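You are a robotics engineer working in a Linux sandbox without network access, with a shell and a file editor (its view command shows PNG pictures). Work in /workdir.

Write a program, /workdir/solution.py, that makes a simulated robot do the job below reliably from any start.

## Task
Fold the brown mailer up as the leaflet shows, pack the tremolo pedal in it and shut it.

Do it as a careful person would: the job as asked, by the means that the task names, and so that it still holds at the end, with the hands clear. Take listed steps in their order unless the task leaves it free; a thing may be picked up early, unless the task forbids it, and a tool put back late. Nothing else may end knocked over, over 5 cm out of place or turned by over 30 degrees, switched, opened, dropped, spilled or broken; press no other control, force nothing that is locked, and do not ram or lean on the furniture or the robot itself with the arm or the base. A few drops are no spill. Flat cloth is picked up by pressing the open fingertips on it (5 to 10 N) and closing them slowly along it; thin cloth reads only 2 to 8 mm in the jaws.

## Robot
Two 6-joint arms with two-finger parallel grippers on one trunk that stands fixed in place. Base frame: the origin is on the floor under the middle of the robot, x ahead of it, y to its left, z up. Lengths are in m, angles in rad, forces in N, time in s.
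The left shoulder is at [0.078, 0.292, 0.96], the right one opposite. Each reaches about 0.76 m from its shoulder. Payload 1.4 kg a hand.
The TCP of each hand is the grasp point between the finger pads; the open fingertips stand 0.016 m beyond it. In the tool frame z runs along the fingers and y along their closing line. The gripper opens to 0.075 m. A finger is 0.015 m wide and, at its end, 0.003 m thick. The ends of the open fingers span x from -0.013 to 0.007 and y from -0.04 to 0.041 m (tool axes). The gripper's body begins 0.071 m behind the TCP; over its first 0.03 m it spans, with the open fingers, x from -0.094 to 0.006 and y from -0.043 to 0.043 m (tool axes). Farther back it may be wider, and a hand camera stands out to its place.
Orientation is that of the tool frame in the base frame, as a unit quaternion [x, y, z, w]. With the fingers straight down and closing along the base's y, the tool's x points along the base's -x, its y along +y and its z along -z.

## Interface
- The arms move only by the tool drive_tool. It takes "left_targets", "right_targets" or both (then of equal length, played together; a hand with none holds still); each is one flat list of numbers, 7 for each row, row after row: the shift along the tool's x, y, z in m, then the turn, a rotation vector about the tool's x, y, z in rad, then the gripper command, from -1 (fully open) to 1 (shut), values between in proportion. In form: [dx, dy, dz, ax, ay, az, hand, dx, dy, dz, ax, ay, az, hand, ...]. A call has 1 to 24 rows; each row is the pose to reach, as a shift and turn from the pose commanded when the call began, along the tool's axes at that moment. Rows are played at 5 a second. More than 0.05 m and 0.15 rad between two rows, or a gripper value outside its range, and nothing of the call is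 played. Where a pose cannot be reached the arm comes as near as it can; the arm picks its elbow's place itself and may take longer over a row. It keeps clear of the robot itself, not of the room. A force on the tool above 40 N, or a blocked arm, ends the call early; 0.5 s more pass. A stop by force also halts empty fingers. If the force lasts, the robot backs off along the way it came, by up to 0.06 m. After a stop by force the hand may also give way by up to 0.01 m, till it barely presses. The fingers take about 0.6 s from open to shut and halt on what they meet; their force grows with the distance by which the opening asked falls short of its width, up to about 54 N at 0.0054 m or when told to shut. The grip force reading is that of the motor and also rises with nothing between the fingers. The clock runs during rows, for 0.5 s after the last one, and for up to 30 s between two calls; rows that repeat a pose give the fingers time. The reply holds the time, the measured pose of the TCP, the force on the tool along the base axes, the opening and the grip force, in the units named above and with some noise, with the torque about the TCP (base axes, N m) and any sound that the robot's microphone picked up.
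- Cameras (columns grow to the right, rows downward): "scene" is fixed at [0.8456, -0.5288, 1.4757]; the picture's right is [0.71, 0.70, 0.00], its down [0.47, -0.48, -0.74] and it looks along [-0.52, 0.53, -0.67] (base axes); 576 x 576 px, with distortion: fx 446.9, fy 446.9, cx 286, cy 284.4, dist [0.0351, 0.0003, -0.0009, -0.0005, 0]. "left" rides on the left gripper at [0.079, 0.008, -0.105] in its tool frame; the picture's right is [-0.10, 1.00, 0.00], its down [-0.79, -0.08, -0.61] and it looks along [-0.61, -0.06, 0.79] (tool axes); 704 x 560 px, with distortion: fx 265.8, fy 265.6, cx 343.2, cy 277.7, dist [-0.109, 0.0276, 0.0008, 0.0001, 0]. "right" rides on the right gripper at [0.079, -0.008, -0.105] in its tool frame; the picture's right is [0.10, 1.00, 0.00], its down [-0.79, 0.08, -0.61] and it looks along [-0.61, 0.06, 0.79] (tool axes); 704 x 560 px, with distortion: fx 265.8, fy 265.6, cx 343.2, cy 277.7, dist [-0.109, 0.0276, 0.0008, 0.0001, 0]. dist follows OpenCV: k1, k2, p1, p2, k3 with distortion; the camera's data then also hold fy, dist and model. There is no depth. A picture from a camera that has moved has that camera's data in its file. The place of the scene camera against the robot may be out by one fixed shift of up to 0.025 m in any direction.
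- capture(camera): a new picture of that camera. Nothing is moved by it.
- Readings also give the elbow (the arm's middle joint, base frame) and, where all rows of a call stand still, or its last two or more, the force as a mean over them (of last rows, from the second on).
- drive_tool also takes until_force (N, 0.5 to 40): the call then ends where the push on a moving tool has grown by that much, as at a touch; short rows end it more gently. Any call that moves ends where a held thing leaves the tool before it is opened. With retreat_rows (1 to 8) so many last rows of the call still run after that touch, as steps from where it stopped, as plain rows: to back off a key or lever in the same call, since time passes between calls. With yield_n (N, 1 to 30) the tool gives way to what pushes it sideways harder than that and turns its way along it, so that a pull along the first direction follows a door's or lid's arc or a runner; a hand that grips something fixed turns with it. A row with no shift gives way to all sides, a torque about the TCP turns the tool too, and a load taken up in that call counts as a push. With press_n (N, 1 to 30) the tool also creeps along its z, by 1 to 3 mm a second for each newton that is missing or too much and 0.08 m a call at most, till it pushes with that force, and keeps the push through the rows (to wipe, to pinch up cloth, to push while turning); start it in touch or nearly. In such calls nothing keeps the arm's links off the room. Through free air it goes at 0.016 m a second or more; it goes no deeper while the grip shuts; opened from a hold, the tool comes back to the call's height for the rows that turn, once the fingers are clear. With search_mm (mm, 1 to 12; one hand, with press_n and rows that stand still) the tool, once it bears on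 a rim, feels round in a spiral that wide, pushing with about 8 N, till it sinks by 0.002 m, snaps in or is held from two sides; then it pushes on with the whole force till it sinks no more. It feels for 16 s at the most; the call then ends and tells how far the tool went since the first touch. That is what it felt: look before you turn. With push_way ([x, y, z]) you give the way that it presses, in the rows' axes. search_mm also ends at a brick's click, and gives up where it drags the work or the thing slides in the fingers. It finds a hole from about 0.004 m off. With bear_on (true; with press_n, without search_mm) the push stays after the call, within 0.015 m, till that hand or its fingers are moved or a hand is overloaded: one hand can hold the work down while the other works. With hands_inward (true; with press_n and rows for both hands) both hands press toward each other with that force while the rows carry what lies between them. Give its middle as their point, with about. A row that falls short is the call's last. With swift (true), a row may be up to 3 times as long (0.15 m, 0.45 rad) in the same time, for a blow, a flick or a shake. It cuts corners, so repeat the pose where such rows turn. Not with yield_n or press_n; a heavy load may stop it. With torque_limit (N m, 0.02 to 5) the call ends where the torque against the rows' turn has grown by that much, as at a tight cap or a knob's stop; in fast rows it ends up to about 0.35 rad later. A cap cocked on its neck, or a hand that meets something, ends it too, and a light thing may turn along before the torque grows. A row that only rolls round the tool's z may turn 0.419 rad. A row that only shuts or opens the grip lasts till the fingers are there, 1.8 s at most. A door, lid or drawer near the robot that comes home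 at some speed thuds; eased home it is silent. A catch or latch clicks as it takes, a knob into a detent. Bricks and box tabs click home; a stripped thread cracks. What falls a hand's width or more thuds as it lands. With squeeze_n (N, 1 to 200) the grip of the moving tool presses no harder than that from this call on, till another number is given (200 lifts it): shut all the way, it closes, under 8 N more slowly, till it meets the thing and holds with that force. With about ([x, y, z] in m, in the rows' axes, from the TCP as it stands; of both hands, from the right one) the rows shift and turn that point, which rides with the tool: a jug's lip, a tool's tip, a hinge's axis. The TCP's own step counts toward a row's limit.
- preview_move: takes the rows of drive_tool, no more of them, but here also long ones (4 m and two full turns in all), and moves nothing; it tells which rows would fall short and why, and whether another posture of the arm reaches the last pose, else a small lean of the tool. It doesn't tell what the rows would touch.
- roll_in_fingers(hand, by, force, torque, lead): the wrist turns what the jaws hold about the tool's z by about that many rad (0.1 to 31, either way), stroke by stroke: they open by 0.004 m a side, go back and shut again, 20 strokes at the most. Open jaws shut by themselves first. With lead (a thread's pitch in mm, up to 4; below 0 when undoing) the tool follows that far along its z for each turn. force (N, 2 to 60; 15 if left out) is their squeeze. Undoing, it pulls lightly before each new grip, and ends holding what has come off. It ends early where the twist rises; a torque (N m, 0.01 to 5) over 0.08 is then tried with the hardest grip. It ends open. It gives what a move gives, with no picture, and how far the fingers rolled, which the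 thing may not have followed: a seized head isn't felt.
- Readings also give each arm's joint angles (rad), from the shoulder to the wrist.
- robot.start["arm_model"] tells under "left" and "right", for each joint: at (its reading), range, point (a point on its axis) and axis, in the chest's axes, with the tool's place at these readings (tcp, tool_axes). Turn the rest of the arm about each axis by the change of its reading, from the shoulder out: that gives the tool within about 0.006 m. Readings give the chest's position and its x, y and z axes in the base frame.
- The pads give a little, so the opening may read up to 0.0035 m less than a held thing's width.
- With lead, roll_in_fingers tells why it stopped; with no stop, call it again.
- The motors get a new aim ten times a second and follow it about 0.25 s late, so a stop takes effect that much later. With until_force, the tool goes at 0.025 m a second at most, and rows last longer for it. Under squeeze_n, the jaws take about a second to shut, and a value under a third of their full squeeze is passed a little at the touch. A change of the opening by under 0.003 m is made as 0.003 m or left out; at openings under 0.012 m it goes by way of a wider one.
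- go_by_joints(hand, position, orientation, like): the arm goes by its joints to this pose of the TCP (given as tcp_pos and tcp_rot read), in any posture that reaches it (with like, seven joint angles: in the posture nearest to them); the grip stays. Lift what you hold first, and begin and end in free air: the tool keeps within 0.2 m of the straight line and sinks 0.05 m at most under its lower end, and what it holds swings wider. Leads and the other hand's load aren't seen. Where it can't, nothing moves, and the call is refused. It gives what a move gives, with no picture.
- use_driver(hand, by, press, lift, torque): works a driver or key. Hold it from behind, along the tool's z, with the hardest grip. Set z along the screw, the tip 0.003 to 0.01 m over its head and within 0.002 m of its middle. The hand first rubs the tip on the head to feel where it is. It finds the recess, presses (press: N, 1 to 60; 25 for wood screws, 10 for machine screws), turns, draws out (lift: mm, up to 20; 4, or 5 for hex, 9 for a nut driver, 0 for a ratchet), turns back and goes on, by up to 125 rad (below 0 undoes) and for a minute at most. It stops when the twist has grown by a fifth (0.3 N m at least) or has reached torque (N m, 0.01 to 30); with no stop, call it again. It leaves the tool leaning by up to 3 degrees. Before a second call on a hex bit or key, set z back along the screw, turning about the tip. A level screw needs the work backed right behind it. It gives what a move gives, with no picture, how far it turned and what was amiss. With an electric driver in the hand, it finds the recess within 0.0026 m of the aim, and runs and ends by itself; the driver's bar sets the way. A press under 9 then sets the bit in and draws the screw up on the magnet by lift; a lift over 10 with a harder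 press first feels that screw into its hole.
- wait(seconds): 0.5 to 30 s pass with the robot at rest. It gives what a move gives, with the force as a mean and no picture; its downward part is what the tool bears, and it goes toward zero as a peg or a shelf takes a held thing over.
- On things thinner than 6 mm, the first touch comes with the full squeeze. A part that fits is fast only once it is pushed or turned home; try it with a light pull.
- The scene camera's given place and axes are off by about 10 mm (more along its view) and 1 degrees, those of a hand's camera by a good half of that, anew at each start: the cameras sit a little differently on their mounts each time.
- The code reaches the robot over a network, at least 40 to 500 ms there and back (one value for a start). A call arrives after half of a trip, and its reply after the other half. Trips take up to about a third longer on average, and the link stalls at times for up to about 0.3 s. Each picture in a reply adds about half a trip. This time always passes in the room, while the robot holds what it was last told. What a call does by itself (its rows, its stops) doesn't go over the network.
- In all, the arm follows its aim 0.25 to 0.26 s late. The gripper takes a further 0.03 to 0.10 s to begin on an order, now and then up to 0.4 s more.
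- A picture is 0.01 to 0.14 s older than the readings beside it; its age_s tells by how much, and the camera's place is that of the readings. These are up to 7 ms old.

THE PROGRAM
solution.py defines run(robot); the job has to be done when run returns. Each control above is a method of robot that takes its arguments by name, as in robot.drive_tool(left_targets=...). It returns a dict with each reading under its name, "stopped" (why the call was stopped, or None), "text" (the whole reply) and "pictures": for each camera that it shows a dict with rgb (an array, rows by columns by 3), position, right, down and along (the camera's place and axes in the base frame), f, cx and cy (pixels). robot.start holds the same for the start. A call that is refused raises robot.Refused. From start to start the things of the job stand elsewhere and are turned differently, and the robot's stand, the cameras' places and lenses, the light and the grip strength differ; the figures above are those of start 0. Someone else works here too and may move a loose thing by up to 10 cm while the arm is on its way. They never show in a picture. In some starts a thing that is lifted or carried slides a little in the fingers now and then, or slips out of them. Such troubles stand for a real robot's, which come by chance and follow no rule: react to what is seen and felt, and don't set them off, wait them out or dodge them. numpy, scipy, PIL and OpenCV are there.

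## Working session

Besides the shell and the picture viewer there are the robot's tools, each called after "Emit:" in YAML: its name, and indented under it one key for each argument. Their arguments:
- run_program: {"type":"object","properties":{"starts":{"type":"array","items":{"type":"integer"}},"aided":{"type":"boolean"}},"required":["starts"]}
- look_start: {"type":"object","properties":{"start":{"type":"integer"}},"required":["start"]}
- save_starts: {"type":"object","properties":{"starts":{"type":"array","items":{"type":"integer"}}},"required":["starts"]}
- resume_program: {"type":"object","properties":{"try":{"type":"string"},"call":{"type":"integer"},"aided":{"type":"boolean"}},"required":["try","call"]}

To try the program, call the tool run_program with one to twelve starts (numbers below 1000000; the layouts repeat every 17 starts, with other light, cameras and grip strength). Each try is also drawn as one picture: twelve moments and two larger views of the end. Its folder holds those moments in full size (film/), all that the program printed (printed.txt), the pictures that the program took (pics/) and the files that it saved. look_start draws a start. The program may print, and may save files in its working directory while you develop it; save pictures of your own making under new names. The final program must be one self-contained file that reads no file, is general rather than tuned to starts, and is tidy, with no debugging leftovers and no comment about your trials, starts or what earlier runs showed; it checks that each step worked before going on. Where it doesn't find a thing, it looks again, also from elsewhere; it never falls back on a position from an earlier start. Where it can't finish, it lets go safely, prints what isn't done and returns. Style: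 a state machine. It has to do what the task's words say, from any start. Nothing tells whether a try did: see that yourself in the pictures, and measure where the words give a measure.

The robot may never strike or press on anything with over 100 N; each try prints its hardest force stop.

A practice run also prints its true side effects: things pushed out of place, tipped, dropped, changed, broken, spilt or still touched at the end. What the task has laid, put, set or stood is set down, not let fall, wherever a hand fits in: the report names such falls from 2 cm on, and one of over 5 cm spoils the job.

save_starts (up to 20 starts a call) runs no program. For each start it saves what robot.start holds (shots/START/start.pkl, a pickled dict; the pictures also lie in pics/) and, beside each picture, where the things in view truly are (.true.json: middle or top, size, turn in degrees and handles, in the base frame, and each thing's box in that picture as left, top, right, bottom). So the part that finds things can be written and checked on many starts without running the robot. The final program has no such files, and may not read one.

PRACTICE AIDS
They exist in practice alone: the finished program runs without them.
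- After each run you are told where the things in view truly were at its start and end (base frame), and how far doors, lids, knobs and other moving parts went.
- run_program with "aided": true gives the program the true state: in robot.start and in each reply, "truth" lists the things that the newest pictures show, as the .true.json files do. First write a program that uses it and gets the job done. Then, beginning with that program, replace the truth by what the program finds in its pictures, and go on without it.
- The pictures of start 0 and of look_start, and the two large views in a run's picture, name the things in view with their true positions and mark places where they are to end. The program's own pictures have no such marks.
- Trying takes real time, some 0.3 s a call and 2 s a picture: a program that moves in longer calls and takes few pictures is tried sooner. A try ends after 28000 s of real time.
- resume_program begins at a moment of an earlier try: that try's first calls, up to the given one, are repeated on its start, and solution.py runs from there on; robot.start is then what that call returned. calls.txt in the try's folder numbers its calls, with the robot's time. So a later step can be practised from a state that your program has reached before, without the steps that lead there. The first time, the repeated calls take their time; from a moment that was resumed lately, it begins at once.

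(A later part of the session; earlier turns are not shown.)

Emit:
run_program:
  starts: [44,51,52,53,54,55,56,57,58,59,60,62]
  aided: true

```text
start 44: the program ran to its end; ended at 468 s after 236 calls; force stops 0; side effects: none; picture: runs/087_start44/film.png
truly, at the start (base frame, m): brown mailer middle [0.306, 0.101, 0.741], turned -16.0 degrees; tremolo pedal middle [0.53, -0.048, 0.756], turned 173.0 degrees; brown mailer inside top [0.307, 0.105, 0.743], turned -16.0 degrees; brown mailer lid middle [0.347, 0.245, 0.741], turned to -0.0 degrees (shut 90.0, open 0.0); brown mailer tuck flap middle [0.366, 0.312, 0.741], turned to -0.0 degrees (shut 90.0, open 0.0); brown mailer left lid wing middle [0.257, 0.27, 0.741], turned to 0.0 degrees (shut 90.0, open 0.0); brown mailer back wall middle [0.327, 0.174, 0.741], turned to -0.0 degrees (shut 90.0, open 0.0); brown mailer right lid wing middle [0.436, 0.219, 0.741], turned to 0.0 degrees (shut 90.0, open 0.0); brown mailer left back ear middle [0.23, 0.199, 0.741], turned to 0.0 degrees (shut 90.0, open 0.0); brown mailer right back ear middle [0.423, 0.145, 0.741], turned to 0.0 degrees (shut 90.0, open 0.0); brown mailer left outer wall middle [0.198, 0.131, 0.741], turned to -0.0 degrees (shut 90.0, open 0.0); brown mailer left wall top middle [0.167, 0.14, 0.741], turned to -0.0 degrees (shut 90.0, open 0.0); brown mailer right outer wall middle [0.415, 0.071, 0.741], turned to -0.0 degrees (shut 90.0, open 0.0); brown mailer left inner wall middle [0.136, 0.149, 0.741], turned to -0.0 degrees (shut 90.0, open 0.0); brown mailer right wall top middle [0.446, 0.062, 0.741], turned to -0.0 degrees (shut 90.0, open 0.0); mailer leaflet middle [0.623, 0.35, 0.873], turned -43.0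 degrees
truly, at the end (base frame, m): brown mailer middle [0.483, 0.082, 0.742], turned -72.0 degrees; tremolo pedal middle [0.614, -0.176, 0.756], turned -168.0 degrees; brown mailer inside top [0.487, 0.083, 0.743], turned -72.0 degrees; brown mailer left front ear middle [0.383, 0.154, 0.751], turned to 0.4 degrees (shut 90.0, open 0.0); brown mailer left inner wall middle [0.428, 0.249, 0.742], turned to 0.3 degrees (shut 90.0, open 0.0); brown mailer left wall top middle [0.438, 0.219, 0.742], turned to -0.3 degrees (shut 90.0, open 0.0); brown mailer right front ear middle [0.445, -0.036, 0.75], turned to 0.2 degrees (shut 90.0, open 0.0); brown mailer left lid wing middle [0.511, 0.187, 0.844], turned to 20.5 degrees (shut 90.0, open 0.0); brown mailer left outer wall middle [0.448, 0.189, 0.742], turned to 0.0 degrees (shut 90.0, open 0.0); brown mailer left back ear middle [0.507, 0.194, 0.767], turned to -16.4 degrees (shut 90.0, open 0.0); brown mailer right inner wall middle [0.538, -0.086, 0.742], turned to 0.5 degrees (shut 90.0, open 0.0); brown mailer right wall top middle [0.528, -0.056, 0.742], turned to -0.5 degrees (shut 90.0, open 0.0); brown mailer right outer wall middle [0.518, -0.025, 0.742], turned to 0.0 degrees (shut 90.0, open 0.0); tremolo footswitch middle [0.587, -0.184, 0.778], slid to -0.0 (shut 0.0, open 0.003); brown mailer right lid wing middle [0.576, 0.014, 0.842], turned to -1.3 degrees (shut 90.0, open 0.0); brown mailer front wall middle [0.413, 0.059, 0.751], turned to 18.9 degrees (shut 90.0, open 0.0)
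truly, parts that move: brown mailer lid turns from 90 (shut) to 0 (open) degrees: -0 at the start, -7 to 6.1 on the way, -0.3 at the end; brown mailer tuck flap turns from 90 (shut) to 0 (open) degrees: -0 at the start, -0 to 0.3 on the way, 0.2 at the end; brown mailer left lid wing turns from 90 (shut) to 0 (open) degrees: 0 at the start, 0 to 35.5 on the way, 20.5 at the end; brown mailer back wall turns from 90 (shut) to 0 (open) degrees: -0 at the start, -0 to 150.6 on the way, 77.7 at the end; brown mailer right lid wing turns from 90 (shut) to 0 (open) degrees: 0 at the start, -9.4 to 0.3 on the way, -1.3 at the end; brown mailer left back ear turns from 90 (shut) to 0 (open) degrees: 0 at the start, -43.3 to 0.5 on the way, -16.4 at the end; brown mailer right back ear turns from 90 (shut) to 0 (open) degrees: 0 at the start, -43.3 to 0.3 on the way, -16.5 at the end; brown mailer left outer wall turns from 90 (shut) to 0 (open) degrees: -0 at the start, -0.1 to 0.1 on the way, 0 at the end

start 51: the program ran to its end; ended at 821 s after 343 calls; force stops 0; side effects: none; picture: runs/087_start51/film.png
truly, at the start (base frame, m): brown mailer middle [0.336, 0.086, 0.741], turned -75.0 degrees; tremolo pedal middle [0.665, -0.064, 0.756], turned 35.0 degrees; brown mailer inside top [0.34, 0.087, 0.743], turned -75.0 degrees; brown mailer left outer wall middle [0.307, 0.194, 0.741], turned to -0.0 degrees (shut 90.0, open 0.0); brown mailer left front ear middle [0.239, 0.162, 0.741], turned to -0.0 degrees (shut 90.0, open 0.0); brown mailer left wall top middle [0.298, 0.225, 0.741], turned to -0.0 degrees (shut 90.0, open 0.0); brown mailer left inner wall middle [0.29, 0.256, 0.741], turned to -0.0 degrees (shut 90.0, open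 0.0); brown mailer left back ear middle [0.381, 0.202, 0.741], turned to 0.0 degrees (shut 90.0, open 0.0); brown mailer front wall middle [0.264, 0.066, 0.741], turned to 0.0 degrees (shut 90.0, open 0.0); brown mailer back wall middle [0.409, 0.106, 0.741], turned to -0.0 degrees (shut 90.0, open 0.0); brown mailer left lid wing middle [0.456, 0.215, 0.741], turned to 0.0 degrees (shut 90.0, open 0.0); brown mailer lid middle [0.481, 0.125, 0.741], turned to -0.0 degrees (shut 90.0, open 0.0); brown mailer right front ear middle [0.292, -0.03, 0.741], turned to -0.0 degrees (shut 90.0, open 0.0); brown mailer right outer wall middle [0.366, -0.023, 0.741], turned to -0.0 degrees (shut 90.0, open 0.0); brown mailer right back ear middle [0.434, 0.009, 0.741], turned to 0.0 degrees (shut 90.0, open 0.0); brown mailer right wall top middle [0.375, -0.054, 0.741], turned to -0.0 degrees (shut 90.0, open 0.0)
truly, at the end (base frame, m): brown mailer middle [0.436, 0.007, 0.741], turned -93.0 degrees; brown mailer left wall top middle [0.441, 0.087, 0.8], turned to 83.6 degrees (shut 90.0, open 0.0); brown mailer right wall top middle [0.431, -0.073, 0.8], turned to 82.8 degrees (shut 90.0, open 0.0); brown mailer left outer wall middle [0.441, 0.09, 0.771], turned to 89.5 degrees (shut 90.0, open 0.0); brown mailer right outer wall middle [0.431, -0.076, 0.771], turned to 89.6 degrees (shut 90.0, open 0.0); brown mailer left inner wall middle [0.44, 0.083, 0.772], turned to 95.6 degrees (shut 90.0, open 0.0); brown mailer right inner wall middle [0.431, -0.069, 0.772], turned to 96.4 degrees (shut 90.0, open 0.0); brown mailer right lid wing middle [0.433, -0.065, 0.777], turned to 90.1 degrees (shut 90.0, open 0.0); brown mailer lid middle [0.436, 0.007, 0.797], turned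 to 91.5 degrees (shut 90.0, open 0.0); brown mailer back wall middle [0.482, 0.004, 0.771], turned to 91.2 degrees (shut 90.0, open 0.0); brown mailer tuck flap middle [0.392, 0.01, 0.77], turned to 88.1 degrees (shut 90.0, open 0.0); brown mailer front wall middle [0.389, 0.01, 0.77], turned to 89.2 degrees (shut 90.0, open 0.0); mailer leaflet middle [0.632, 0.458, 0.873], turned -43.0 degrees; green mini plug middle [0.761, -0.062, 0.754], turned -45.0 degrees; green mini plug middle [0.786, -0.087, 0.754], turned -45.0 degrees; yellow mini plug middle [0.81, -0.112, 0.754], turned -45.0 degrees
truly, parts that move: brown mailer left outer wall turns from 90 (shut) to 0 (open) degrees: -0 at the start, -0 to 90.5 on the way, 89.5 at the end; brown mailer left front ear turns from 90 (shut) to 0 (open) degrees: -0 at the start, -31.3 to 163.2 on the way, 89.4 at the end; brown mailer left wall top turns from 90 (shut) to 0 (open) degrees: -0 at the start, -0.4 to 99 on the way, 83.6 at the end; brown mailer left inner wall turns from 90 (shut) to 0 (open) degrees: -0 at the start, -0 to 110.8 on the way, 95.6 at the end; brown mailer left back ear turns from 90 (shut) to 0 (open) degrees: 0 at the start, -45 to 168 on the way, 89.4 at the end; brown mailer front wall turns from 90 (shut) to 0 (open) degrees: 0 at the start, 0 to 147.7 on the way, 89.2 at the end; brown mailer back wall turns from 90 (shut) to 0 (open) degrees: -0 at the start, -0 to 151 on the way, 91.2 at the end; brown mailer left lid wing turns from 90 (shut) to 0 (open) degrees: 0 at the start, -9 to 137.5 on the way, 90.2 at the end

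start 52: the program ran to its end; ended at 516 s after 230 calls; force stops 0; side effects: none; picture: runs/087_start52/film.png
truly, at the start (base frame, m): brown mailer middle [0.377, 0.016, 0.741], turned -55.0 degrees; tremolo pedal middle [0.612, -0.065, 0.756], turned 121.0 degrees; brown mailer inside top [0.38, 0.018, 0.743], turned -55.0 degrees; brown mailer left wall top middle [0.294, 0.135, 0.741], turned to -0.0 degrees (shut 90.0, open 0.0); brown mailer left outer wall middle [0.313, 0.108, 0.741], turned to -0.0 degrees (shut 90.0, open 0.0); brown mailer left inner wall middle [0.276, 0.16, 0.741], turned to -0.0 degrees (shut 90.0, open 0.0); brown mailer left back ear middle [0.38, 0.14, 0.741], turned to 0.0 degrees (shut 90.0, open 0.0); brown mailer right front ear middle [0.374, -0.109, 0.741], turned to -0.0 degrees (shut 90.0, open 0.0); brown mailer left front ear middle [0.259, 0.055, 0.741], turned to -0.0 degrees (shut 90.0, open 0.0); brown mailer right wall top middle [0.46, -0.103, 0.741], turned to -0.0 degrees (shut 90.0, open 0.0); brown mailer right inner wall middle [0.478, -0.129, 0.741], turned to -0.0 degrees (shut 90.0, open 0.0); brown mailer left lid wing middle [0.446, 0.177, 0.741], turned to 0.0 degrees (shut 90.0, open 0.0); brown mailer right outer wall middle [0.441, -0.077, 0.741], turned to -0.0 degrees (shut 90.0, open 0.0); brown mailer back wall middle [0.439, 0.059, 0.741], turned to -0.0 degrees (shut 90.0, open 0.0); brown mailer front wall middle [0.315, -0.027, 0.741], turned to 0.0 degrees (shut 90.0, open 0.0); brown mailer lid middle [0.5, 0.101, 0.741], turned to -0.0 degrees (shut 90.0, open 0.0)
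truly, at the end (base frame, m): brown mailer middle [0.42, 0.083, 0.741], turned -81.0 degrees; tremolo pedal middle [0.621, -0.177, 0.756], turned -171.0 degrees; brown mailer inside top [0.424, 0.084, 0.743], turned -81.0 degrees; brown mailer left lid wing middle [0.466, 0.183, 0.843], turned to 19.7 degrees (shut 90.0, open 0.0); brown mailer right lid wing middle [0.501, 0.002, 0.842], turned to -1.3 degrees (shut 90.0, open 0.0); brown mailer left inner wall middle [0.392, 0.258, 0.742], turned to 0.1 degrees (shut 90.0, open 0.0); brown mailer right inner wall middle [0.447, -0.091, 0.742], turned to 0.3 degrees (shut 90.0, open 0.0); brown mailer left wall top middle [0.397, 0.227, 0.742], turned to -0.1 degrees (shut 90.0, open 0.0); brown mailer right wall top middle [0.442, -0.06, 0.742], turned to -0.4 degrees (shut 90.0, open 0.0); brown mailer left back ear middle [0.461, 0.19, 0.767], turned to -14.8 degrees (shut 90.0, open 0.0); brown mailer left outer wall middle [0.402, 0.195, 0.742], turned to 0.0 degrees (shut 90.0, open 0.0); brown mailer right back ear middle [0.491, -0.006, 0.767], turned to -14.7 degrees (shut 90.0, open 0.0); brown mailer right outer wall middle [0.437, -0.028, 0.742], turned to 0.1 degrees (shut 90.0, open 0.0); brown mailer left front ear middle [0.337, 0.172, 0.758], turned to 0.5 degrees (shut 90.0, open 0.0); brown mailer right front ear middle [0.367, -0.026, 0.758], turned to 0.3 degrees (shut 90.0, open 0.0); brown mailer lid middle [0.487, 0.094, 0.842], turned to -0.4 degrees (shut 90.0, open 0.0)
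truly, parts that move: brown mailer left wall top turns from 90 (shut) to 0 (open) degrees: -0 at the start, -0.5 to 0.1 on the way, -0.1 at the end; brown mailer left outer wall turns from 90 (shut) to 0 (open) degrees: -0 at the start, -0.3 to 0.1 on the way, 0 at the end; brown mailer left inner wall turns from 90 (shut) to 0 (open) degrees: -0 at the start, -0 to 0.8 on the way, 0.1 at the end; brown mailer left back ear turns from 90 (shut) to 0 (open) degrees: 0 at the start, -39.5 to 0.3 on the way, -14.8 at the end; brown mailer right front ear turns from 90 (shut) to 0 (open) degrees: -0 at the start, -0 to 0.3 on the way, 0.3 at the end; brown mailer left front ear turns from 90 (shut) to 0 (open) degrees: -0 at the start, -0 to 0.6 on the way, 0.5 at the end; brown mailer right wall top turns from 90 (shut) to 0 (open) degrees: -0 at the start, -0.6 to 1.3 on the way, -0.4 at the end; brown mailer right inner wall turns from 90 (shut) to 0 (open) degrees: -0 at the start, -0 to 0.7 on the way, 0.3 at the end

start 53: the program ran to its end; ended at 327 s after 175 calls; force stops 0; side effects: pedal box is still touched; pedal box left dust is still touched; picture: runs/087_start53/film.png
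truly, at the start (base frame, m): brown mailer middle [0.364, 0.123, 0.741], turned -122.0 degrees; tremolo pedal middle [0.457, -0.13, 0.756], turned 81.0 degrees; brown mailer inside top [0.367, 0.12, 0.743], turned -122.0 degrees; brown mailer left front ear middle [0.354, 0.246, 0.741], turned to -0.0 degrees (shut 90.0, open 0.0); tremolo footswitch middle [0.46, -0.102, 0.778], slid to -0.0 (shut 0.0, open 0.003); tremolo rate knob middle [0.453, -0.156, 0.777], turned to 140.0 degrees (shut 0.0, open 270.0); brown mailer front wall middle [0.3, 0.162, 0.741], turned to 0.0 degrees (shut 90.0, open 0.0); brown mailer right inner wall middle [0.271, -0.027, 0.741], turned to -0.0 degrees (shut 90.0, open 0.0); brown mailer right wall top middle [0.287, 0.0, 0.741], turned to -0.0 degrees (shut 90.0, open 0.0); brown mailer left outer wall middle [0.423, 0.218, 0.741], turned to -0.0 degrees (shut 90.0, open 0.0); brown mailer right back ear middle [0.374, -0.001, 0.741], turned to 0.0 degrees (shut 90.0, open 0.0); brown mailer left wall top middle [0.44, 0.246, 0.741], turned to -0.0 degrees (shut 90.0, open 0.0); brown mailer right outer wall middle [0.304, 0.027, 0.741], turned to -0.0 degrees (shut 90.0, open 0.0); brown mailer right lid wing middle [0.441, -0.035, 0.741], turned to 0.0 degrees (shut 90.0, open 0.0); brown mailer left inner wall middle [0.457, 0.272, 0.741], turned to -0.0 degrees (shut 90.0, open 0.0); brown mailer right front ear middle [0.248, 0.077, 0.741], turned to -0.0 degrees (shut 90.0, open 0.0)
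truly, at the end (base frame, m): brown mailer middle [0.407, 0.063, 0.741], turned -101.0 degrees; tremolo pedal middle [0.606, -0.166, 0.756], turned 13.0 degrees; brown mailer inside top [0.411, 0.062, 0.743], turned -101.0 degrees; brown mailer left lid wing middle [0.449, 0.145, 0.842], turned to 38.8 degrees (shut 90.0, open 0.0); brown mailer right outer wall middle [0.385, -0.047, 0.742], turned to 0.8 degrees (shut 90.0, open 0.0); brown mailer left back ear middle [0.47, 0.153, 0.769], turned to 0.3 degrees (shut 90.0, open 0.0); brown mailer right front ear middle [0.315, -0.021, 0.742], turned to 1.4 degrees (shut 90.0, open 0.0); brown mailer right back ear middle [0.432, -0.044, 0.769], turned to -0.9 degrees (shut 90.0, open 0.0); brown mailer right wall top middle [0.379, -0.079, 0.742], turned to -0.1 degrees (shut 90.0, open 0.0); brown mailer front wall middle [0.333, 0.078, 0.742], turned to 0.2 degrees (shut 90.0, open 0.0); brown mailer lid middle [0.444, 0.056, 0.844], turned to 2.1 degrees (shut 90.0, open 0.0); brown mailer back wall middle [0.451, 0.055, 0.771], turned to 93.6 degrees (shut 90.0, open 0.0); brown mailer left outer wall middle [0.429, 0.174, 0.742], turned to 0.0 degrees (shut 90.0, open 0.0); brown mailer left wall top middle [0.435, 0.205, 0.742], turned to -0.3 degrees (shut 90.0, open 0.0); brown mailer right lid wing middle [0.427, -0.035, 0.844], turned to 0.2 degrees (shut 90.0, open 0.0); brown mailer right inner wall middle [0.373, -0.11, 0.743], turned to 0.2 degrees (shut 90.0, open 0.0)
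truly, parts that move: brown mailer left front ear turns from 90 (shut) to 0 (open) degrees: -0 at the start, -0 to 0.2 on the way, 0.2 at the end; tremolo footswitch slides from 0 (shut) to 3 (open) mm: -0 at the start, -0 to -0 on the way, -0 at the end; tremolo rate knob turns from 0 (shut) to 270 (open) degrees: 140 at the start, 140 to 140 on the way, 140 at the end; brown mailer front wall turns from 90 (shut) to 0 (open) degrees: 0 at the start, 0 to 0.2 on the way, 0.2 at the end; brown mailer right inner wall turns from 90 (shut) to 0 (open) degrees: -0 at the start, -0 to 0.5 on the way, 0.2 at the end; brown mailer right wall top turns from 90 (shut) to 0 (open) degrees: -0 at the start, -0.4 to -0 on the way, -0.1 at the end; brown mailer left outer wall turns from 90 (shut) to 0 (open) degrees: -0 at the start, -0.1 to 0.2 on the way, 0 at the end; brown mailer right back ear turns from 90 (shut) to 0 (open) degrees: 0 at the start, -0.9 to 0.2 on the way, -0.9 at the end

start 54: the program ran to its end; ended at 765 s after 363 calls; force stops 0; side effects: none; picture: runs/087_start54/film.png
truly, at the start (base frame, m): brown mailer middle [0.25, 0.147, 0.741], turned -33.0 degrees; tremolo pedal middle [0.524, -0.054, 0.756], turned -23.0 degrees; brown mailer inside top [0.252, 0.151, 0.743], turned -33.0 degrees; brown mailer back wall middle [0.29, 0.211, 0.741], turned to -0.0 degrees (shut 90.0, open 0.0); brown mailer lid middle [0.33, 0.273, 0.741], turned to -0.0 degrees (shut 90.0, open 0.0); brown mailer right back ear middle [0.374, 0.156, 0.741], turned to 0.0 degrees (shut 90.0, open 0.0); brown mailer right lid wing middle [0.408, 0.223, 0.741], turned to 0.0 degrees (shut 90.0, open 0.0); brown mailer tuck flap middle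 [0.368, 0.332, 0.741], turned to -0.0 degrees (shut 90.0, open 0.0); brown mailer left lid wing middle [0.252, 0.323, 0.741], turned to 0.0 degrees (shut 90.0, open 0.0); brown mailer left back ear middle [0.205, 0.264, 0.741], turned to 0.0 degrees (shut 90.0, open 0.0); brown mailer right outer wall middle [0.344, 0.087, 0.741], turned to -0.0 degrees (shut 90.0, open 0.0); brown mailer right wall top middle [0.372, 0.069, 0.741], turned to -0.0 degrees (shut 90.0, open 0.0); brown mailer left outer wall middle [0.155, 0.208, 0.741], turned to -0.0 degrees (shut 90.0, open 0.0); brown mailer front wall middle [0.209, 0.084, 0.741], turned to 0.0 degrees (shut 90.0, open 0.0); brown mailer right inner wall middle [0.398, 0.052, 0.741], turned to -0.0 degrees (shut 90.0, open 0.0); brown mailer left wall top middle [0.128, 0.226, 0.741], turned to -0.0 degrees (shut 90.0, open 0.0)
truly, at the end (base frame, m): brown mailer middle [0.414, 0.016, 0.741], turned -94.0 degrees; brown mailer right wall top middle [0.409, -0.064, 0.8], turned to 81.9 degrees (shut 90.0, open 0.0); brown mailer left wall top middle [0.419, 0.096, 0.8], turned to 80.9 degrees (shut 90.0, open 0.0); brown mailer right outer wall middle [0.409, -0.068, 0.771], turned to 89.6 degrees (shut 90.0, open 0.0); brown mailer left outer wall middle [0.419, 0.099, 0.771], turned to 89.6 degrees (shut 90.0, open 0.0); brown mailer right inner wall middle [0.409, -0.061, 0.772], turned to 97.3 degrees (shut 90.0, open 0.0); brown mailer right lid wing middle [0.411, -0.056, 0.777], turned to 90.3 degrees (shut 90.0, open 0.0); brown mailer left inner wall middle [0.419, 0.092, 0.772], turned to 98.3 degrees (shut 90.0, open 0.0); brown mailer left front ear middle [0.392, 0.097, 0.769], turned to 89.4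 degrees (shut 90.0, open 0.0); brown mailer lid middle [0.414, 0.016, 0.797], turned to 91.4 degrees (shut 90.0, open 0.0); brown mailer back wall middle [0.46, 0.013, 0.771], turned to 91.2 degrees (shut 90.0, open 0.0); brown mailer tuck flap middle [0.37, 0.018, 0.77], turned to 88.1 degrees (shut 90.0, open 0.0); brown mailer front wall middle [0.367, 0.019, 0.77], turned to 89.2 degrees (shut 90.0, open 0.0); mailer leaflet middle [0.624, 0.351, 0.873], turned -57.0 degrees; green mini plug middle [0.655, -0.027, 0.754], turned -45.0 degrees; green mini plug middle [0.68, -0.052, 0.754], turned -45.0 degrees
truly, parts that move: brown mailer back wall turns from 90 (shut) to 0 (open) degrees: -0 at the start, -0 to 147.5 on the way, 91.2 at the end; brown mailer lid turns from 90 (shut) to 0 (open) degrees: -0 at the start, -7.4 to 91.5 on the way, 91.4 at the end; brown mailer right back ear turns from 90 (shut) to 0 (open) degrees: 0 at the start, -30.4 to 165 on the way, 89.4 at the end; brown mailer right lid wing turns from 90 (shut) to 0 (open) degrees: 0 at the start, -4.9 to 137.5 on the way, 90.3 at the end; brown mailer tuck flap turns from 90 (shut) to 0 (open) degrees: -0 at the start, -0 to 131.7 on the way, 88.1 at the end; brown mailer left lid wing turns from 90 (shut) to 0 (open) degrees: 0 at the start, -8.8 to 135.7 on the way, 89.9 at the end; brown mailer left back ear turns from 90 (shut) to 0 (open) degrees: 0 at the start, -30.4 to 168.6 on the way, 89.4 at the end; brown mailer right outer wall turns from 90 (shut) to 0 (open) degrees: -0 at the start, -0.1 to 90.5 on the way, 89.6 at the end

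start 55: the program ran to its end; ended at 809 s after 391 calls; force stops 0; side effects: none; picture: runs/087_start55/film.png
truly, at the start (base frame, m): brown mailer middle [0.359, -0.012, 0.741], turned -40.0 degrees; tremolo pedal middle [0.608, -0.187, 0.756], turned 25.0 degrees; brown mailer inside top [0.361, -0.009, 0.743], turned -40.0 degrees; brown mailer left wall top middle [0.247, 0.08, 0.741], turned to -0.0 degrees (shut 90.0, open 0.0); brown mailer left outer wall middle [0.272, 0.059, 0.741], turned to -0.0 degrees (shut 90.0, open 0.0); brown mailer left inner wall middle [0.223, 0.1, 0.741], turned to -0.0 degrees (shut 90.0, open 0.0); brown mailer left back ear middle [0.329, 0.108, 0.741], turned to 0.0 degrees (shut 90.0, open 0.0); brown mailer left front ear middle [0.235, -0.006, 0.741], turned to -0.0 degrees (shut 90.0, open 0.0); brown mailer left lid wing middle [0.382, 0.162, 0.741], turned to 0.0 degrees (shut 90.0, open 0.0); brown mailer back wall middle [0.407, 0.046, 0.741], turned to -0.0 degrees (shut 90.0, open 0.0); brown mailer front wall middle [0.311, -0.07, 0.741], turned to 0.0 degrees (shut 90.0, open 0.0); brown mailer lid middle [0.454, 0.103, 0.741], turned to -0.0 degrees (shut 90.0, open 0.0); brown mailer right front ear middle [0.389, -0.133, 0.741], turned to -0.0 degrees (shut 90.0, open 0.0); brown mailer right back ear middle [0.483, -0.019, 0.741], turned to 0.0 degrees (shut 90.0, open 0.0); brown mailer tuck flap middle [0.499, 0.157, 0.741], turned to -0.0 degrees (shut 90.0, open 0.0); brown mailer right outer wall middle [0.445, -0.084, 0.741], turned to -0.0 degrees (shut 90.0, open 0.0)
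truly, at the end (base frame, m): brown mailer left wall top middle [0.449, 0.084, 0.8], turned to 82.8 degrees (shut 90.0, open 0.0); brown mailer right wall top middle [0.436, -0.076, 0.8], turned to 85.2 degrees (shut 90.0, open 0.0); brown mailer left outer wall middle [0.45, 0.087, 0.771], turned to 89.6 degrees (shut 90.0, open 0.0); brown mailer right outer wall middle [0.435, -0.079, 0.771], turned to 89.5 degrees (shut 90.0, open 0.0); brown mailer left inner wall middle [0.449, 0.08, 0.772], turned to 96.4 degrees (shut 90.0, open 0.0); brown mailer left lid wing middle [0.45, 0.075, 0.777], turned to 90.4 degrees (shut 90.0, open 0.0); brown mailer right lid wing middle [0.438, -0.068, 0.777], turned to 90.1 degrees (shut 90.0, open 0.0); brown mailer right inner wall middle [0.436, -0.072, 0.772], turned to 94.1 degrees (shut 90.0, open 0.0); brown mailer lid middle [0.443, 0.004, 0.798], turned to 91.2 degrees (shut 90.0, open 0.0); brown mailer back wall middle [0.488, 0.0, 0.771], turned to 91.2 degrees (shut 90.0, open 0.0); brown mailer tuck flap middle [0.399, 0.008, 0.77], turned to 88.4 degrees (shut 90.0, open 0.0); brown mailer front wall middle [0.396, 0.008, 0.77], turned to 89.2 degrees (shut 90.0, open 0.0); mailer leaflet middle [0.547, 0.391, 0.873], turned -34.0 degrees; green mini plug middle [0.761, -0.133, 0.754], turned -45.0 degrees; green mini plug middle [0.786, -0.158, 0.754], turned -45.0 degrees; yellow mini plug middle [0.81, -0.182, 0.754], turned -45.0 degrees
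truly, parts that move: brown mailer left wall top turns from 90 (shut) to 0 (open) degrees: -0 at the start, -0.3 to 98.9 on the way, 82.8 at the end; brown mailer left outer wall turns from 90 (shut) to 0 (open) degrees: -0 at the start, -0.1 to 90.5 on the way, 89.6 at the end; brown mailer left inner wall turns from 90 (shut) to 0 (open) degrees: -0 at the start, -0 to 112.5 on the way, 96.4 at the end; brown mailer left back ear turns from 90 (shut) to 0 (open) degrees: 0 at the start, -44.7 to 168.2 on the way, 89.4 at the end; brown mailer left front ear turns from 90 (shut) to 0 (open) degrees: -0 at the start, -25.6 to 163.4 on the way, 89.4 at the end; brown mailer left lid wing turns from 90 (shut) to 0 (open) degrees: 0 at the start, -8.9 to 137.8 on the way, 90.4 at the end; brown mailer back wall turns from 90 (shut) to 0 (open) degrees: -0 at the start, -0 to 151 on the way, 91.2 at the end; brown mailer front wall turns from 90 (shut) to 0 (open) degrees: 0 at the start, 0 to 145.5 on the way, 89.2 at the end

start 56: the program ran to its end; ended at 807 s after 401 calls; force stops 0; side effects: none; picture: runs/087_start56/film.png
truly, at the start (base frame, m): brown mailer middle [0.411, 0.191, 0.741], turned -114.0 degrees; tremolo pedal middle [0.455, -0.17, 0.756], turned 24.0 degrees; brown mailer inside top [0.415, 0.189, 0.743], turned -114.0 degrees; brown mailer front wall middle [0.342, 0.221, 0.741], turned to 0.0 degrees (shut 90.0, open 0.0); brown mailer right front ear middle [0.303, 0.129, 0.741], turned to -0.0 degrees (shut 90.0, open 0.0); brown mailer left front ear middle [0.384, 0.312, 0.741], turned to -0.0 degrees (shut 90.0, open 0.0); brown mailer right outer wall middle [0.366, 0.088, 0.741], turned to -0.0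 degrees (shut 90.0, open 0.0); brown mailer left outer wall middle [0.457, 0.294, 0.741], turned to -0.0 degrees (shut 90.0, open 0.0); brown mailer back wall middle [0.481, 0.161, 0.741], turned to -0.0 degrees (shut 90.0, open 0.0); brown mailer right wall top middle [0.353, 0.058, 0.741], turned to -0.0 degrees (shut 90.0, open 0.0); brown mailer left wall top middle [0.47, 0.324, 0.741], turned to -0.0 degrees (shut 90.0, open 0.0); brown mailer right back ear middle [0.439, 0.07, 0.741], turned to 0.0 degrees (shut 90.0, open 0.0); brown mailer right inner wall middle [0.341, 0.03, 0.741], turned to -0.0 degrees (shut 90.0, open 0.0); brown mailer left back ear middle [0.519, 0.253, 0.741], turned to 0.0 degrees (shut 90.0, open 0.0); brown mailer left inner wall middle [0.482, 0.353, 0.741], turned to -0.0 degrees (shut 90.0, open 0.0); brown mailer lid middle [0.548, 0.131, 0.741], turned to -0.0 degrees (shut 90.0, open 0.0)
truly, at the end (base frame, m): brown mailer right wall top middle [0.424, -0.066, 0.8], turned to 84.0 degrees (shut 90.0, open 0.0); brown mailer left wall top middle [0.431, 0.094, 0.8], turned to 82.9 degrees (shut 90.0, open 0.0); brown mailer right outer wall middle [0.424, -0.069, 0.771], turned to 89.5 degrees (shut 90.0, open 0.0); brown mailer left outer wall middle [0.431, 0.097, 0.771], turned to 89.6 degrees (shut 90.0, open 0.0); brown mailer right inner wall middle [0.424, -0.062, 0.772], turned to 95.3 degrees (shut 90.0, open 0.0); brown mailer right lid wing middle [0.426, -0.058, 0.776], turned to 90.3 degrees (shut 90.0, open 0.0); brown mailer left inner wall middle [0.431, 0.09, 0.772], turned to 96.4 degrees (shut 90.0, open 0.0); brown mailer left front ear middle [0.404, 0.095, 0.769], turned to 89.4 degrees (shut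 90.0, open 0.0); brown mailer lid middle [0.428, 0.014, 0.797], turned to 91.5 degrees (shut 90.0, open 0.0); brown mailer back wall middle [0.473, 0.012, 0.771], turned to 91.3 degrees (shut 90.0, open 0.0); brown mailer tuck flap middle [0.384, 0.016, 0.77], turned to 88.1 degrees (shut 90.0, open 0.0); brown mailer front wall middle [0.381, 0.016, 0.77], turned to 89.1 degrees (shut 90.0, open 0.0); green mini plug middle [0.594, -0.232, 0.754], turned -90.0 degrees; green mini plug middle [0.594, -0.268, 0.754], turned -90.0 degrees; yellow mini plug middle [0.594, -0.302, 0.754], turned -90.0 degrees; yellow mini plug middle [0.594, -0.338, 0.754], turned -90.0 degrees
truly, parts that move: brown mailer front wall turns from 90 (shut) to 0 (open) degrees: 0 at the start, 0 to 147.1 on the way, 89.1 at the end; brown mailer right front ear turns from 90 (shut) to 0 (open) degrees: -0 at the start, -28.7 to 162.6 on the way, 89.4 at the end; brown mailer left front ear turns from 90 (shut) to 0 (open) degrees: -0 at the start, -28.7 to 163.1 on the way, 89.4 at the end; brown mailer right outer wall turns from 90 (shut) to 0 (open) degrees: -0 at the start, -0.1 to 90.5 on the way, 89.5 at the end; brown mailer left outer wall turns from 90 (shut) to 0 (open) degrees: -0 at the start, -0.1 to 90.4 on the way, 89.6 at the end; brown mailer back wall turns from 90 (shut) to 0 (open) degrees: -0 at the start, -0 to 147.8 on the way, 91.3 at the end; brown mailer right wall top turns from 90 (shut) to 0 (open) degrees: -0 at the start, -0.6 to 98.8 on the way, 84 at the end; brown mailer left wall top turns from 90 (shut) to 0 (open) degrees: -0 at the start, -0.5 to 98.7 on the way, 82.9 at the end

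start 57: the program ran to its end; ended at 641 s after 394 calls; force stops 0; side effects: none; picture: runs/087_start57/film.png
truly, at the start (base frame, m): brown mailer middle [0.429, 0.17, 0.741], turned -67.0 degrees; tremolo pedal middle [0.464, -0.172, 0.756], turned 69.0 degrees; brown mailer inside top [0.433, 0.172, 0.743], turned -67.0 degrees; brown mailer left front ear middle [0.322, 0.232, 0.741], turned to -0.0 degrees (shut 90.0, open 0.0); brown mailer front wall middle [0.36, 0.14, 0.741], turned to 0.0 degrees (shut 90.0, open 0.0); brown mailer left outer wall middle [0.385, 0.273, 0.741], turned to -0.0 degrees (shut 90.0, open 0.0); brown mailer left wall top middle [0.372, 0.303, 0.741], turned to -0.0 degrees (shut 90.0, open 0.0); brown mailer left inner wall middle [0.359, 0.332, 0.741], turned to -0.0 degrees (shut 90.0, open 0.0); brown mailer left back ear middle [0.457, 0.291, 0.741], turned to 0.0 degrees (shut 90.0, open 0.0); brown mailer back wall middle [0.499, 0.2, 0.741], turned to -0.0 degrees (shut 90.0, open 0.0); brown mailer right front ear middle [0.401, 0.049, 0.741], turned to -0.0 degrees (shut 90.0, open 0.0); brown mailer right outer wall middle [0.474, 0.067, 0.741], turned to -0.0 degrees (shut 90.0, open 0.0); brown mailer right back ear middle [0.537, 0.108, 0.741], turned to 0.0 degrees (shut 90.0, open 0.0); brown mailer right wall top middle [0.487, 0.037, 0.741], turned to -0.0 degrees (shut 90.0, open 0.0); brown mailer left lid wing middle [0.529, 0.315, 0.741], turned to 0.0 degrees (shut 90.0, open 0.0); brown mailer lid middle [0.567, 0.23, 0.741], turned to -0.0 degrees (shut 90.0, open 0.0)
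truly, at the end (base frame, m): brown mailer middle [0.413, 0.049, 0.742], turned -85.0 degrees; tremolo pedal middle [0.637, -0.176, 0.756], turned 10.0 degrees; brown mailer inside top [0.417, 0.049, 0.743], turned -85.0 degrees; brown mailer left inner wall middle [0.396, 0.224, 0.742], turned to 0.3 degrees (shut 90.0, open 0.0); brown mailer right inner wall middle [0.429, -0.127, 0.742], turned to 0.3 degrees (shut 90.0, open 0.0); brown mailer left wall top middle [0.399, 0.193, 0.742], turned to -0.4 degrees (shut 90.0, open 0.0); brown mailer right wall top middle [0.426, -0.095, 0.742], turned to -0.3 degrees (shut 90.0, open 0.0); brown mailer left outer wall middle [0.402, 0.161, 0.742], turned to 0.1 degrees (shut 90.0, open 0.0); brown mailer right outer wall middle [0.423, -0.063, 0.742], turned to 0.2 degrees (shut 90.0, open 0.0); brown mailer right back ear middle [0.496, -0.044, 0.742], turned to 0.6 degrees (shut 90.0, open 0.0); brown mailer left back ear middle [0.477, 0.155, 0.742], turned to 0.3 degrees (shut 90.0, open 0.0); brown mailer left front ear middle [0.33, 0.142, 0.742], turned to 0.0 degrees (shut 90.0, open 0.0); brown mailer right front ear middle [0.349, -0.058, 0.742], turned to 0.1 degrees (shut 90.0, open 0.0); tremolo rate knob middle [0.612, -0.18, 0.777], turned to 140.0 degrees (shut 0.0, open 270.0); brown mailer right lid wing middle [0.57, -0.029, 0.742], turned to 0.2 degrees (shut 90.0, open 0.0); brown mailer left lid wing middle [0.552, 0.155, 0.742], turned to 0.1 degrees (shut 90.0, open 0.0)
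truly, parts that move: brown mailer left front ear turns from 90 (shut) to 0 (open) degrees: -0 at the start, -0 to -0 on the way, 0 at the end; brown mailer front wall turns from 90 (shut) to 0 (open) degrees: 0 at the start, 0 to 0.3 on the way, 0.3 at the end; brown mailer left outer wall turns from 90 (shut) to 0 (open) degrees: -0 at the start, -0.1 to 0.1 on the way, 0.1 at the end; brown mailer left wall top turns from 90 (shut) to 0 (open) degrees: -0 at the start, -0.5 to 0.3 on the way, -0.4 at the end; brown mailer left inner wall turns from 90 (shut) to 0 (open) degrees: -0 at the start, -0 to 0.7 on the way, 0.3 at the end; brown mailer left back ear turns from 90 (shut) to 0 (open) degrees: 0 at the start, 0 to 0.3 on the way, 0.3 at the end; brown mailer back wall turns from 90 (shut) to 0 (open) degrees: -0 at the start, -0 to 0.1 on the way, 0 at the end; brown mailer right front ear turns from 90 (shut) to 0 (open) degrees: -0 at the start, -0 to 0.1 on the way, 0.1 at the end

start 58: the program ran to its end; ended at 829 s after 348 calls; force stops 0; side effects: none; picture: runs/087_start58/film.png
truly, at the start (base frame, m): brown mailer middle [0.315, 0.035, 0.741], turned -56.0 degrees; tremolo pedal middle [0.574, -0.06, 0.756], turned -6.0 degrees; brown mailer inside top [0.318, 0.038, 0.743], turned -56.0 degrees; brown mailer left outer wall middle [0.252, 0.129, 0.741], turned to -0.0 degrees (shut 90.0, open 0.0); brown mailer left front ear middle [0.198, 0.078, 0.741], turned to -0.0 degrees (shut 90.0, open 0.0); brown mailer left wall top middle [0.235, 0.156, 0.741], turned to -0.0 degrees (shut 90.0, open 0.0); brown mailer left back ear middle [0.321, 0.16, 0.741], turned to 0.0 degrees (shut 90.0, open 0.0);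 brown mailer left inner wall middle [0.217, 0.182, 0.741], turned to -0.0 degrees (shut 90.0, open 0.0); brown mailer front wall middle [0.252, -0.006, 0.741], turned to 0.0 degrees (shut 90.0, open 0.0); brown mailer back wall middle [0.378, 0.077, 0.741], turned to -0.0 degrees (shut 90.0, open 0.0); brown mailer left lid wing middle [0.388, 0.195, 0.741], turned to 0.0 degrees (shut 90.0, open 0.0); brown mailer lid middle [0.439, 0.118, 0.741], turned to -0.0 degrees (shut 90.0, open 0.0); brown mailer right front ear middle [0.308, -0.089, 0.741], turned to -0.0 degrees (shut 90.0, open 0.0); brown mailer right outer wall middle [0.377, -0.058, 0.741], turned to -0.0 degrees (shut 90.0, open 0.0); brown mailer right back ear middle [0.431, -0.007, 0.741], turned to 0.0 degrees (shut 90.0, open 0.0); brown mailer right wall top middle [0.395, -0.085, 0.741], turned to -0.0 degrees (shut 90.0, open 0.0)
truly, at the end (base frame, m): brown mailer middle [0.427, 0.015, 0.741], turned -95.0 degrees; brown mailer right wall top middle [0.42, -0.065, 0.8], turned to 83.2 degrees (shut 90.0, open 0.0); brown mailer left wall top middle [0.435, 0.095, 0.8], turned to 85.4 degrees (shut 90.0, open 0.0); brown mailer right outer wall middle [0.42, -0.068, 0.771], turned to 89.5 degrees (shut 90.0, open 0.0); brown mailer left outer wall middle [0.435, 0.098, 0.771], turned to 89.5 degrees (shut 90.0, open 0.0); brown mailer right inner wall middle [0.42, -0.061, 0.772], turned to 96.0 degrees (shut 90.0, open 0.0); brown mailer right lid wing middle [0.422, -0.057, 0.777], turned to 90.2 degrees (shut 90.0, open 0.0); brown mailer left lid wing middle [0.435, 0.086, 0.777], turned to 90.4 degrees (shut 90.0, open 0.0); brown mailer left inner wall middle [0.434, 0.091, 0.772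], turned to 93.8 degrees (shut 90.0, open 0.0); brown mailer lid middle [0.428, 0.015, 0.798], turned to 91.2 degrees (shut 90.0, open 0.0); brown mailer back wall middle [0.473, 0.011, 0.771], turned to 91.3 degrees (shut 90.0, open 0.0); brown mailer tuck flap middle [0.384, 0.019, 0.77], turned to 88.4 degrees (shut 90.0, open 0.0); brown mailer front wall middle [0.381, 0.019, 0.77], turned to 89.1 degrees (shut 90.0, open 0.0); mailer leaflet middle [0.595, 0.41, 0.873], turned -42.0 degrees; green mini plug middle [0.726, -0.097, 0.754], turned -45.0 degrees; green mini plug middle [0.751, -0.123, 0.754], turned -45.0 degrees
truly, parts that move: brown mailer left outer wall turns from 90 (shut) to 0 (open) degrees: -0 at the start, -0.2 to 90.5 on the way, 89.5 at the end; brown mailer left front ear turns from 90 (shut) to 0 (open) degrees: -0 at the start, -35.2 to 163.1 on the way, 89.4 at the end; brown mailer left wall top turns from 90 (shut) to 0 (open) degrees: -0 at the start, -0.4 to 98.8 on the way, 85.4 at the end; brown mailer left back ear turns from 90 (shut) to 0 (open) degrees: 0 at the start, -32.6 to 167.9 on the way, 89.4 at the end; brown mailer left inner wall turns from 90 (shut) to 0 (open) degrees: -0 at the start, -0 to 112.3 on the way, 93.8 at the end; brown mailer front wall turns from 90 (shut) to 0 (open) degrees: 0 at the start, 0 to 148.5 on the way, 89.1 at the end; brown mailer back wall turns from 90 (shut) to 0 (open) degrees: -0 at the start, -0.2 to 148 on the way, 91.3 at the end; brown mailer left lid wing turns from 90 (shut) to 0 (open) degrees: 0 at the start, -9 to 137.1 on the way, 90.4 at the end

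start 59: the program ran to its end; ended at 851 s after 388 calls; force stops 0; side effects: none; picture: runs/087_start59/film.png
truly, at the start (base frame, m): brown mailer middle [0.331, 0.025, 0.741], turned -62.0 degrees; tremolo pedal middle [0.61, -0.123, 0.756], turned 150.0 degrees; brown mailer inside top [0.335, 0.027, 0.743], turned -62.0 degrees; brown mailer right front ear middle [0.314, -0.098, 0.741], turned to -0.0 degrees (shut 90.0, open 0.0); brown mailer left outer wall middle [0.278, 0.124, 0.741], turned to -0.0 degrees (shut 90.0, open 0.0); brown mailer left back ear middle [0.349, 0.148, 0.741], turned to 0.0 degrees (shut 90.0, open 0.0); brown mailer left wall top middle [0.262, 0.152, 0.741], turned to -0.0 degrees (shut 90.0, open 0.0); brown mailer right outer wall middle [0.385, -0.074, 0.741], turned to -0.0 degrees (shut 90.0, open 0.0); brown mailer right wall top middle [0.4, -0.102, 0.741], turned to -0.0 degrees (shut 90.0, open 0.0); brown mailer left inner wall middle [0.247, 0.18, 0.741], turned to -0.0 degrees (shut 90.0, open 0.0); brown mailer back wall middle [0.398, 0.061, 0.741], turned to -0.0 degrees (shut 90.0, open 0.0); brown mailer left front ear middle [0.219, 0.078, 0.741], turned to -0.0 degrees (shut 90.0, open 0.0); brown mailer right inner wall middle [0.415, -0.13, 0.741], turned to -0.0 degrees (shut 90.0, open 0.0); brown mailer front wall middle [0.265, -0.011, 0.741], turned to 0.0 degrees (shut 90.0, open 0.0); brown mailer left lid wing middle [0.418, 0.178, 0.741], turned to 0.0 degrees (shut 90.0, open 0.0); brown mailer lid middle [0.463, 0.096, 0.741], turned to -0.0 degrees (shut 90.0, open 0.0)
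truly, at the end (base frame, m): brown mailer left wall top middle [0.438, 0.099, 0.8], turned to 80.9 degrees (shut 90.0, open 0.0); brown mailer right wall top middle [0.434, -0.061, 0.8], turned to 80.4 degrees (shut 90.0, open 0.0); brown mailer left outer wall middle [0.438, 0.103, 0.771], turned to 89.6 degrees (shut 90.0, open 0.0); brown mailer right outer wall middle [0.434, -0.064, 0.771], turned to 89.6 degrees (shut 90.0, open 0.0); brown mailer left inner wall middle [0.438, 0.095, 0.772], turned to 98.3 degrees (shut 90.0, open 0.0); brown mailer right inner wall middle [0.435, -0.057, 0.772], turned to 98.8 degrees (shut 90.0, open 0.0); brown mailer right lid wing middle [0.436, -0.053, 0.777], turned to 90.4 degrees (shut 90.0, open 0.0); brown mailer lid middle [0.437, 0.019, 0.798], turned to 91.2 degrees (shut 90.0, open 0.0); brown mailer back wall middle [0.482, 0.018, 0.771], turned to 91.3 degrees (shut 90.0, open 0.0); brown mailer tuck flap middle [0.392, 0.02, 0.77], turned to 88.4 degrees (shut 90.0, open 0.0); brown mailer front wall middle [0.39, 0.02, 0.77], turned to 89.1 degrees (shut 90.0, open 0.0); mailer leaflet middle [0.685, 0.311, 0.873], turned -29.0 degrees; green mini plug middle [0.726, -0.098, 0.754], turned -45.0 degrees; green mini plug middle [0.751, -0.123, 0.754], turned -45.0 degrees; yellow mini plug middle [0.775, -0.147, 0.754], turned -45.0 degrees; yellow mini plug middle [0.8, -0.173, 0.754], turned -45.0 degrees
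truly, parts that move: brown mailer right front ear turns from 90 (shut) to 0 (open) degrees: -0 at the start, -31.1 to 163.6 on the way, 89.4 at the end; brown mailer left outer wall turns from 90 (shut) to 0 (open) degrees: -0 at the start, -0.1 to 90.5 on the way, 89.6 at the end; brown mailer left back ear turns from 90 (shut) to 0 (open) degrees: 0 at the start, -32.1 to 167.8 on the way, 89.4 at the end; brown mailer left wall top turns from 90 (shut) to 0 (open) degrees: -0 at the start, -0.4 to 98.1 on the way, 80.9 at the end; brown mailer right outer wall turns from 90 (shut) to 0 (open) degrees: -0 at the start, -0.1 to 90.4 on the way, 89.6 at the end; brown mailer right wall top turns from 90 (shut) to 0 (open) degrees: -0 at the start, -0.6 to 98.1 on the way, 80.4 at the end; brown mailer left inner wall turns from 90 (shut) to 0 (open) degrees: -0 at the start, -0 to 112.3 on the way, 98.3 at the end; brown mailer back wall turns from 90 (shut) to 0 (open) degrees: -0 at the start, -0 to 147.9 on the way, 91.3 at the end

start 60: the program ran to its end; ended at 780 s after 361 calls; force stops 0; side effects: none; picture: runs/087_start60/film.png
truly, at the start (base frame, m): brown mailer middle [0.331, 0.143, 0.741], turned -40.0 degrees; tremolo pedal middle [0.581, -0.036, 0.756], turned -118.0 degrees; brown mailer inside top [0.333, 0.146, 0.743], turned -40.0 degrees; brown mailer left back ear middle [0.301, 0.264, 0.741], turned to 0.0 degrees (shut 90.0, open 0.0); brown mailer back wall middle [0.379, 0.201, 0.741], turned to -0.0 degrees (shut 90.0, open 0.0); brown mailer left outer wall middle [0.244, 0.215, 0.741], turned to -0.0 degrees (shut 90.0, open 0.0); brown mailer left lid wing middle [0.355, 0.317, 0.741], turned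 to 0.0 degrees (shut 90.0, open 0.0); brown mailer left wall top middle [0.219, 0.236, 0.741], turned to -0.0 degrees (shut 90.0, open 0.0); brown mailer lid middle [0.426, 0.258, 0.741], turned to -0.0 degrees (shut 90.0, open 0.0); brown mailer left inner wall middle [0.195, 0.256, 0.741], turned to -0.0 degrees (shut 90.0, open 0.0); brown mailer left front ear middle [0.206, 0.15, 0.741], turned to -0.0 degrees (shut 90.0, open 0.0); brown mailer front wall middle [0.282, 0.085, 0.741], turned to 0.0 degrees (shut 90.0, open 0.0); brown mailer tuck flap middle [0.471, 0.311, 0.741], turned to -0.0 degrees (shut 90.0, open 0.0); brown mailer right back ear middle [0.455, 0.136, 0.741], turned to 0.0 degrees (shut 90.0, open 0.0); brown mailer right lid wing middle [0.497, 0.198, 0.741], turned to 0.0 degrees (shut 90.0, open 0.0); brown mailer right outer wall middle [0.417, 0.071, 0.741], turned to -0.0 degrees (shut 90.0, open 0.0)
truly, at the end (base frame, m): brown mailer middle [0.425, 0.017, 0.741], turned -95.0 degrees; brown mailer left wall top middle [0.432, 0.097, 0.8], turned to 81.9 degrees (shut 90.0, open 0.0); brown mailer right wall top middle [0.419, -0.063, 0.8], turned to 81.0 degrees (shut 90.0, open 0.0); brown mailer left outer wall middle [0.432, 0.101, 0.771], turned to 89.6 degrees (shut 90.0, open 0.0); brown mailer right outer wall middle [0.419, -0.066, 0.771], turned to 89.6 degrees (shut 90.0, open 0.0); brown mailer left inner wall middle [0.431, 0.093, 0.772], turned to 97.3 degrees (shut 90.0, open 0.0); brown mailer right inner wall middle [0.419, -0.059, 0.772], turned to 98.2 degrees (shut 90.0, open 0.0); brown mailer right lid wing middle [0.421, -0.054, 0.777], turned to 90.4 degrees (shut 90.0, open 0.0); brown mailer lid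 middle [0.426, 0.017, 0.798], turned to 91.1 degrees (shut 90.0, open 0.0); brown mailer tuck flap middle [0.382, 0.021, 0.77], turned to 88.5 degrees (shut 90.0, open 0.0); brown mailer back wall middle [0.471, 0.014, 0.771], turned to 91.3 degrees (shut 90.0, open 0.0); brown mailer front wall middle [0.379, 0.021, 0.77], turned to 89.1 degrees (shut 90.0, open 0.0); mailer leaflet middle [0.713, 0.357, 0.873], turned -32.0 degrees; green mini plug middle [0.726, -0.027, 0.754], turned -45.0 degrees; green mini plug middle [0.751, -0.052, 0.754], turned -45.0 degrees; yellow mini plug middle [0.775, -0.076, 0.754], turned -45.0 degrees
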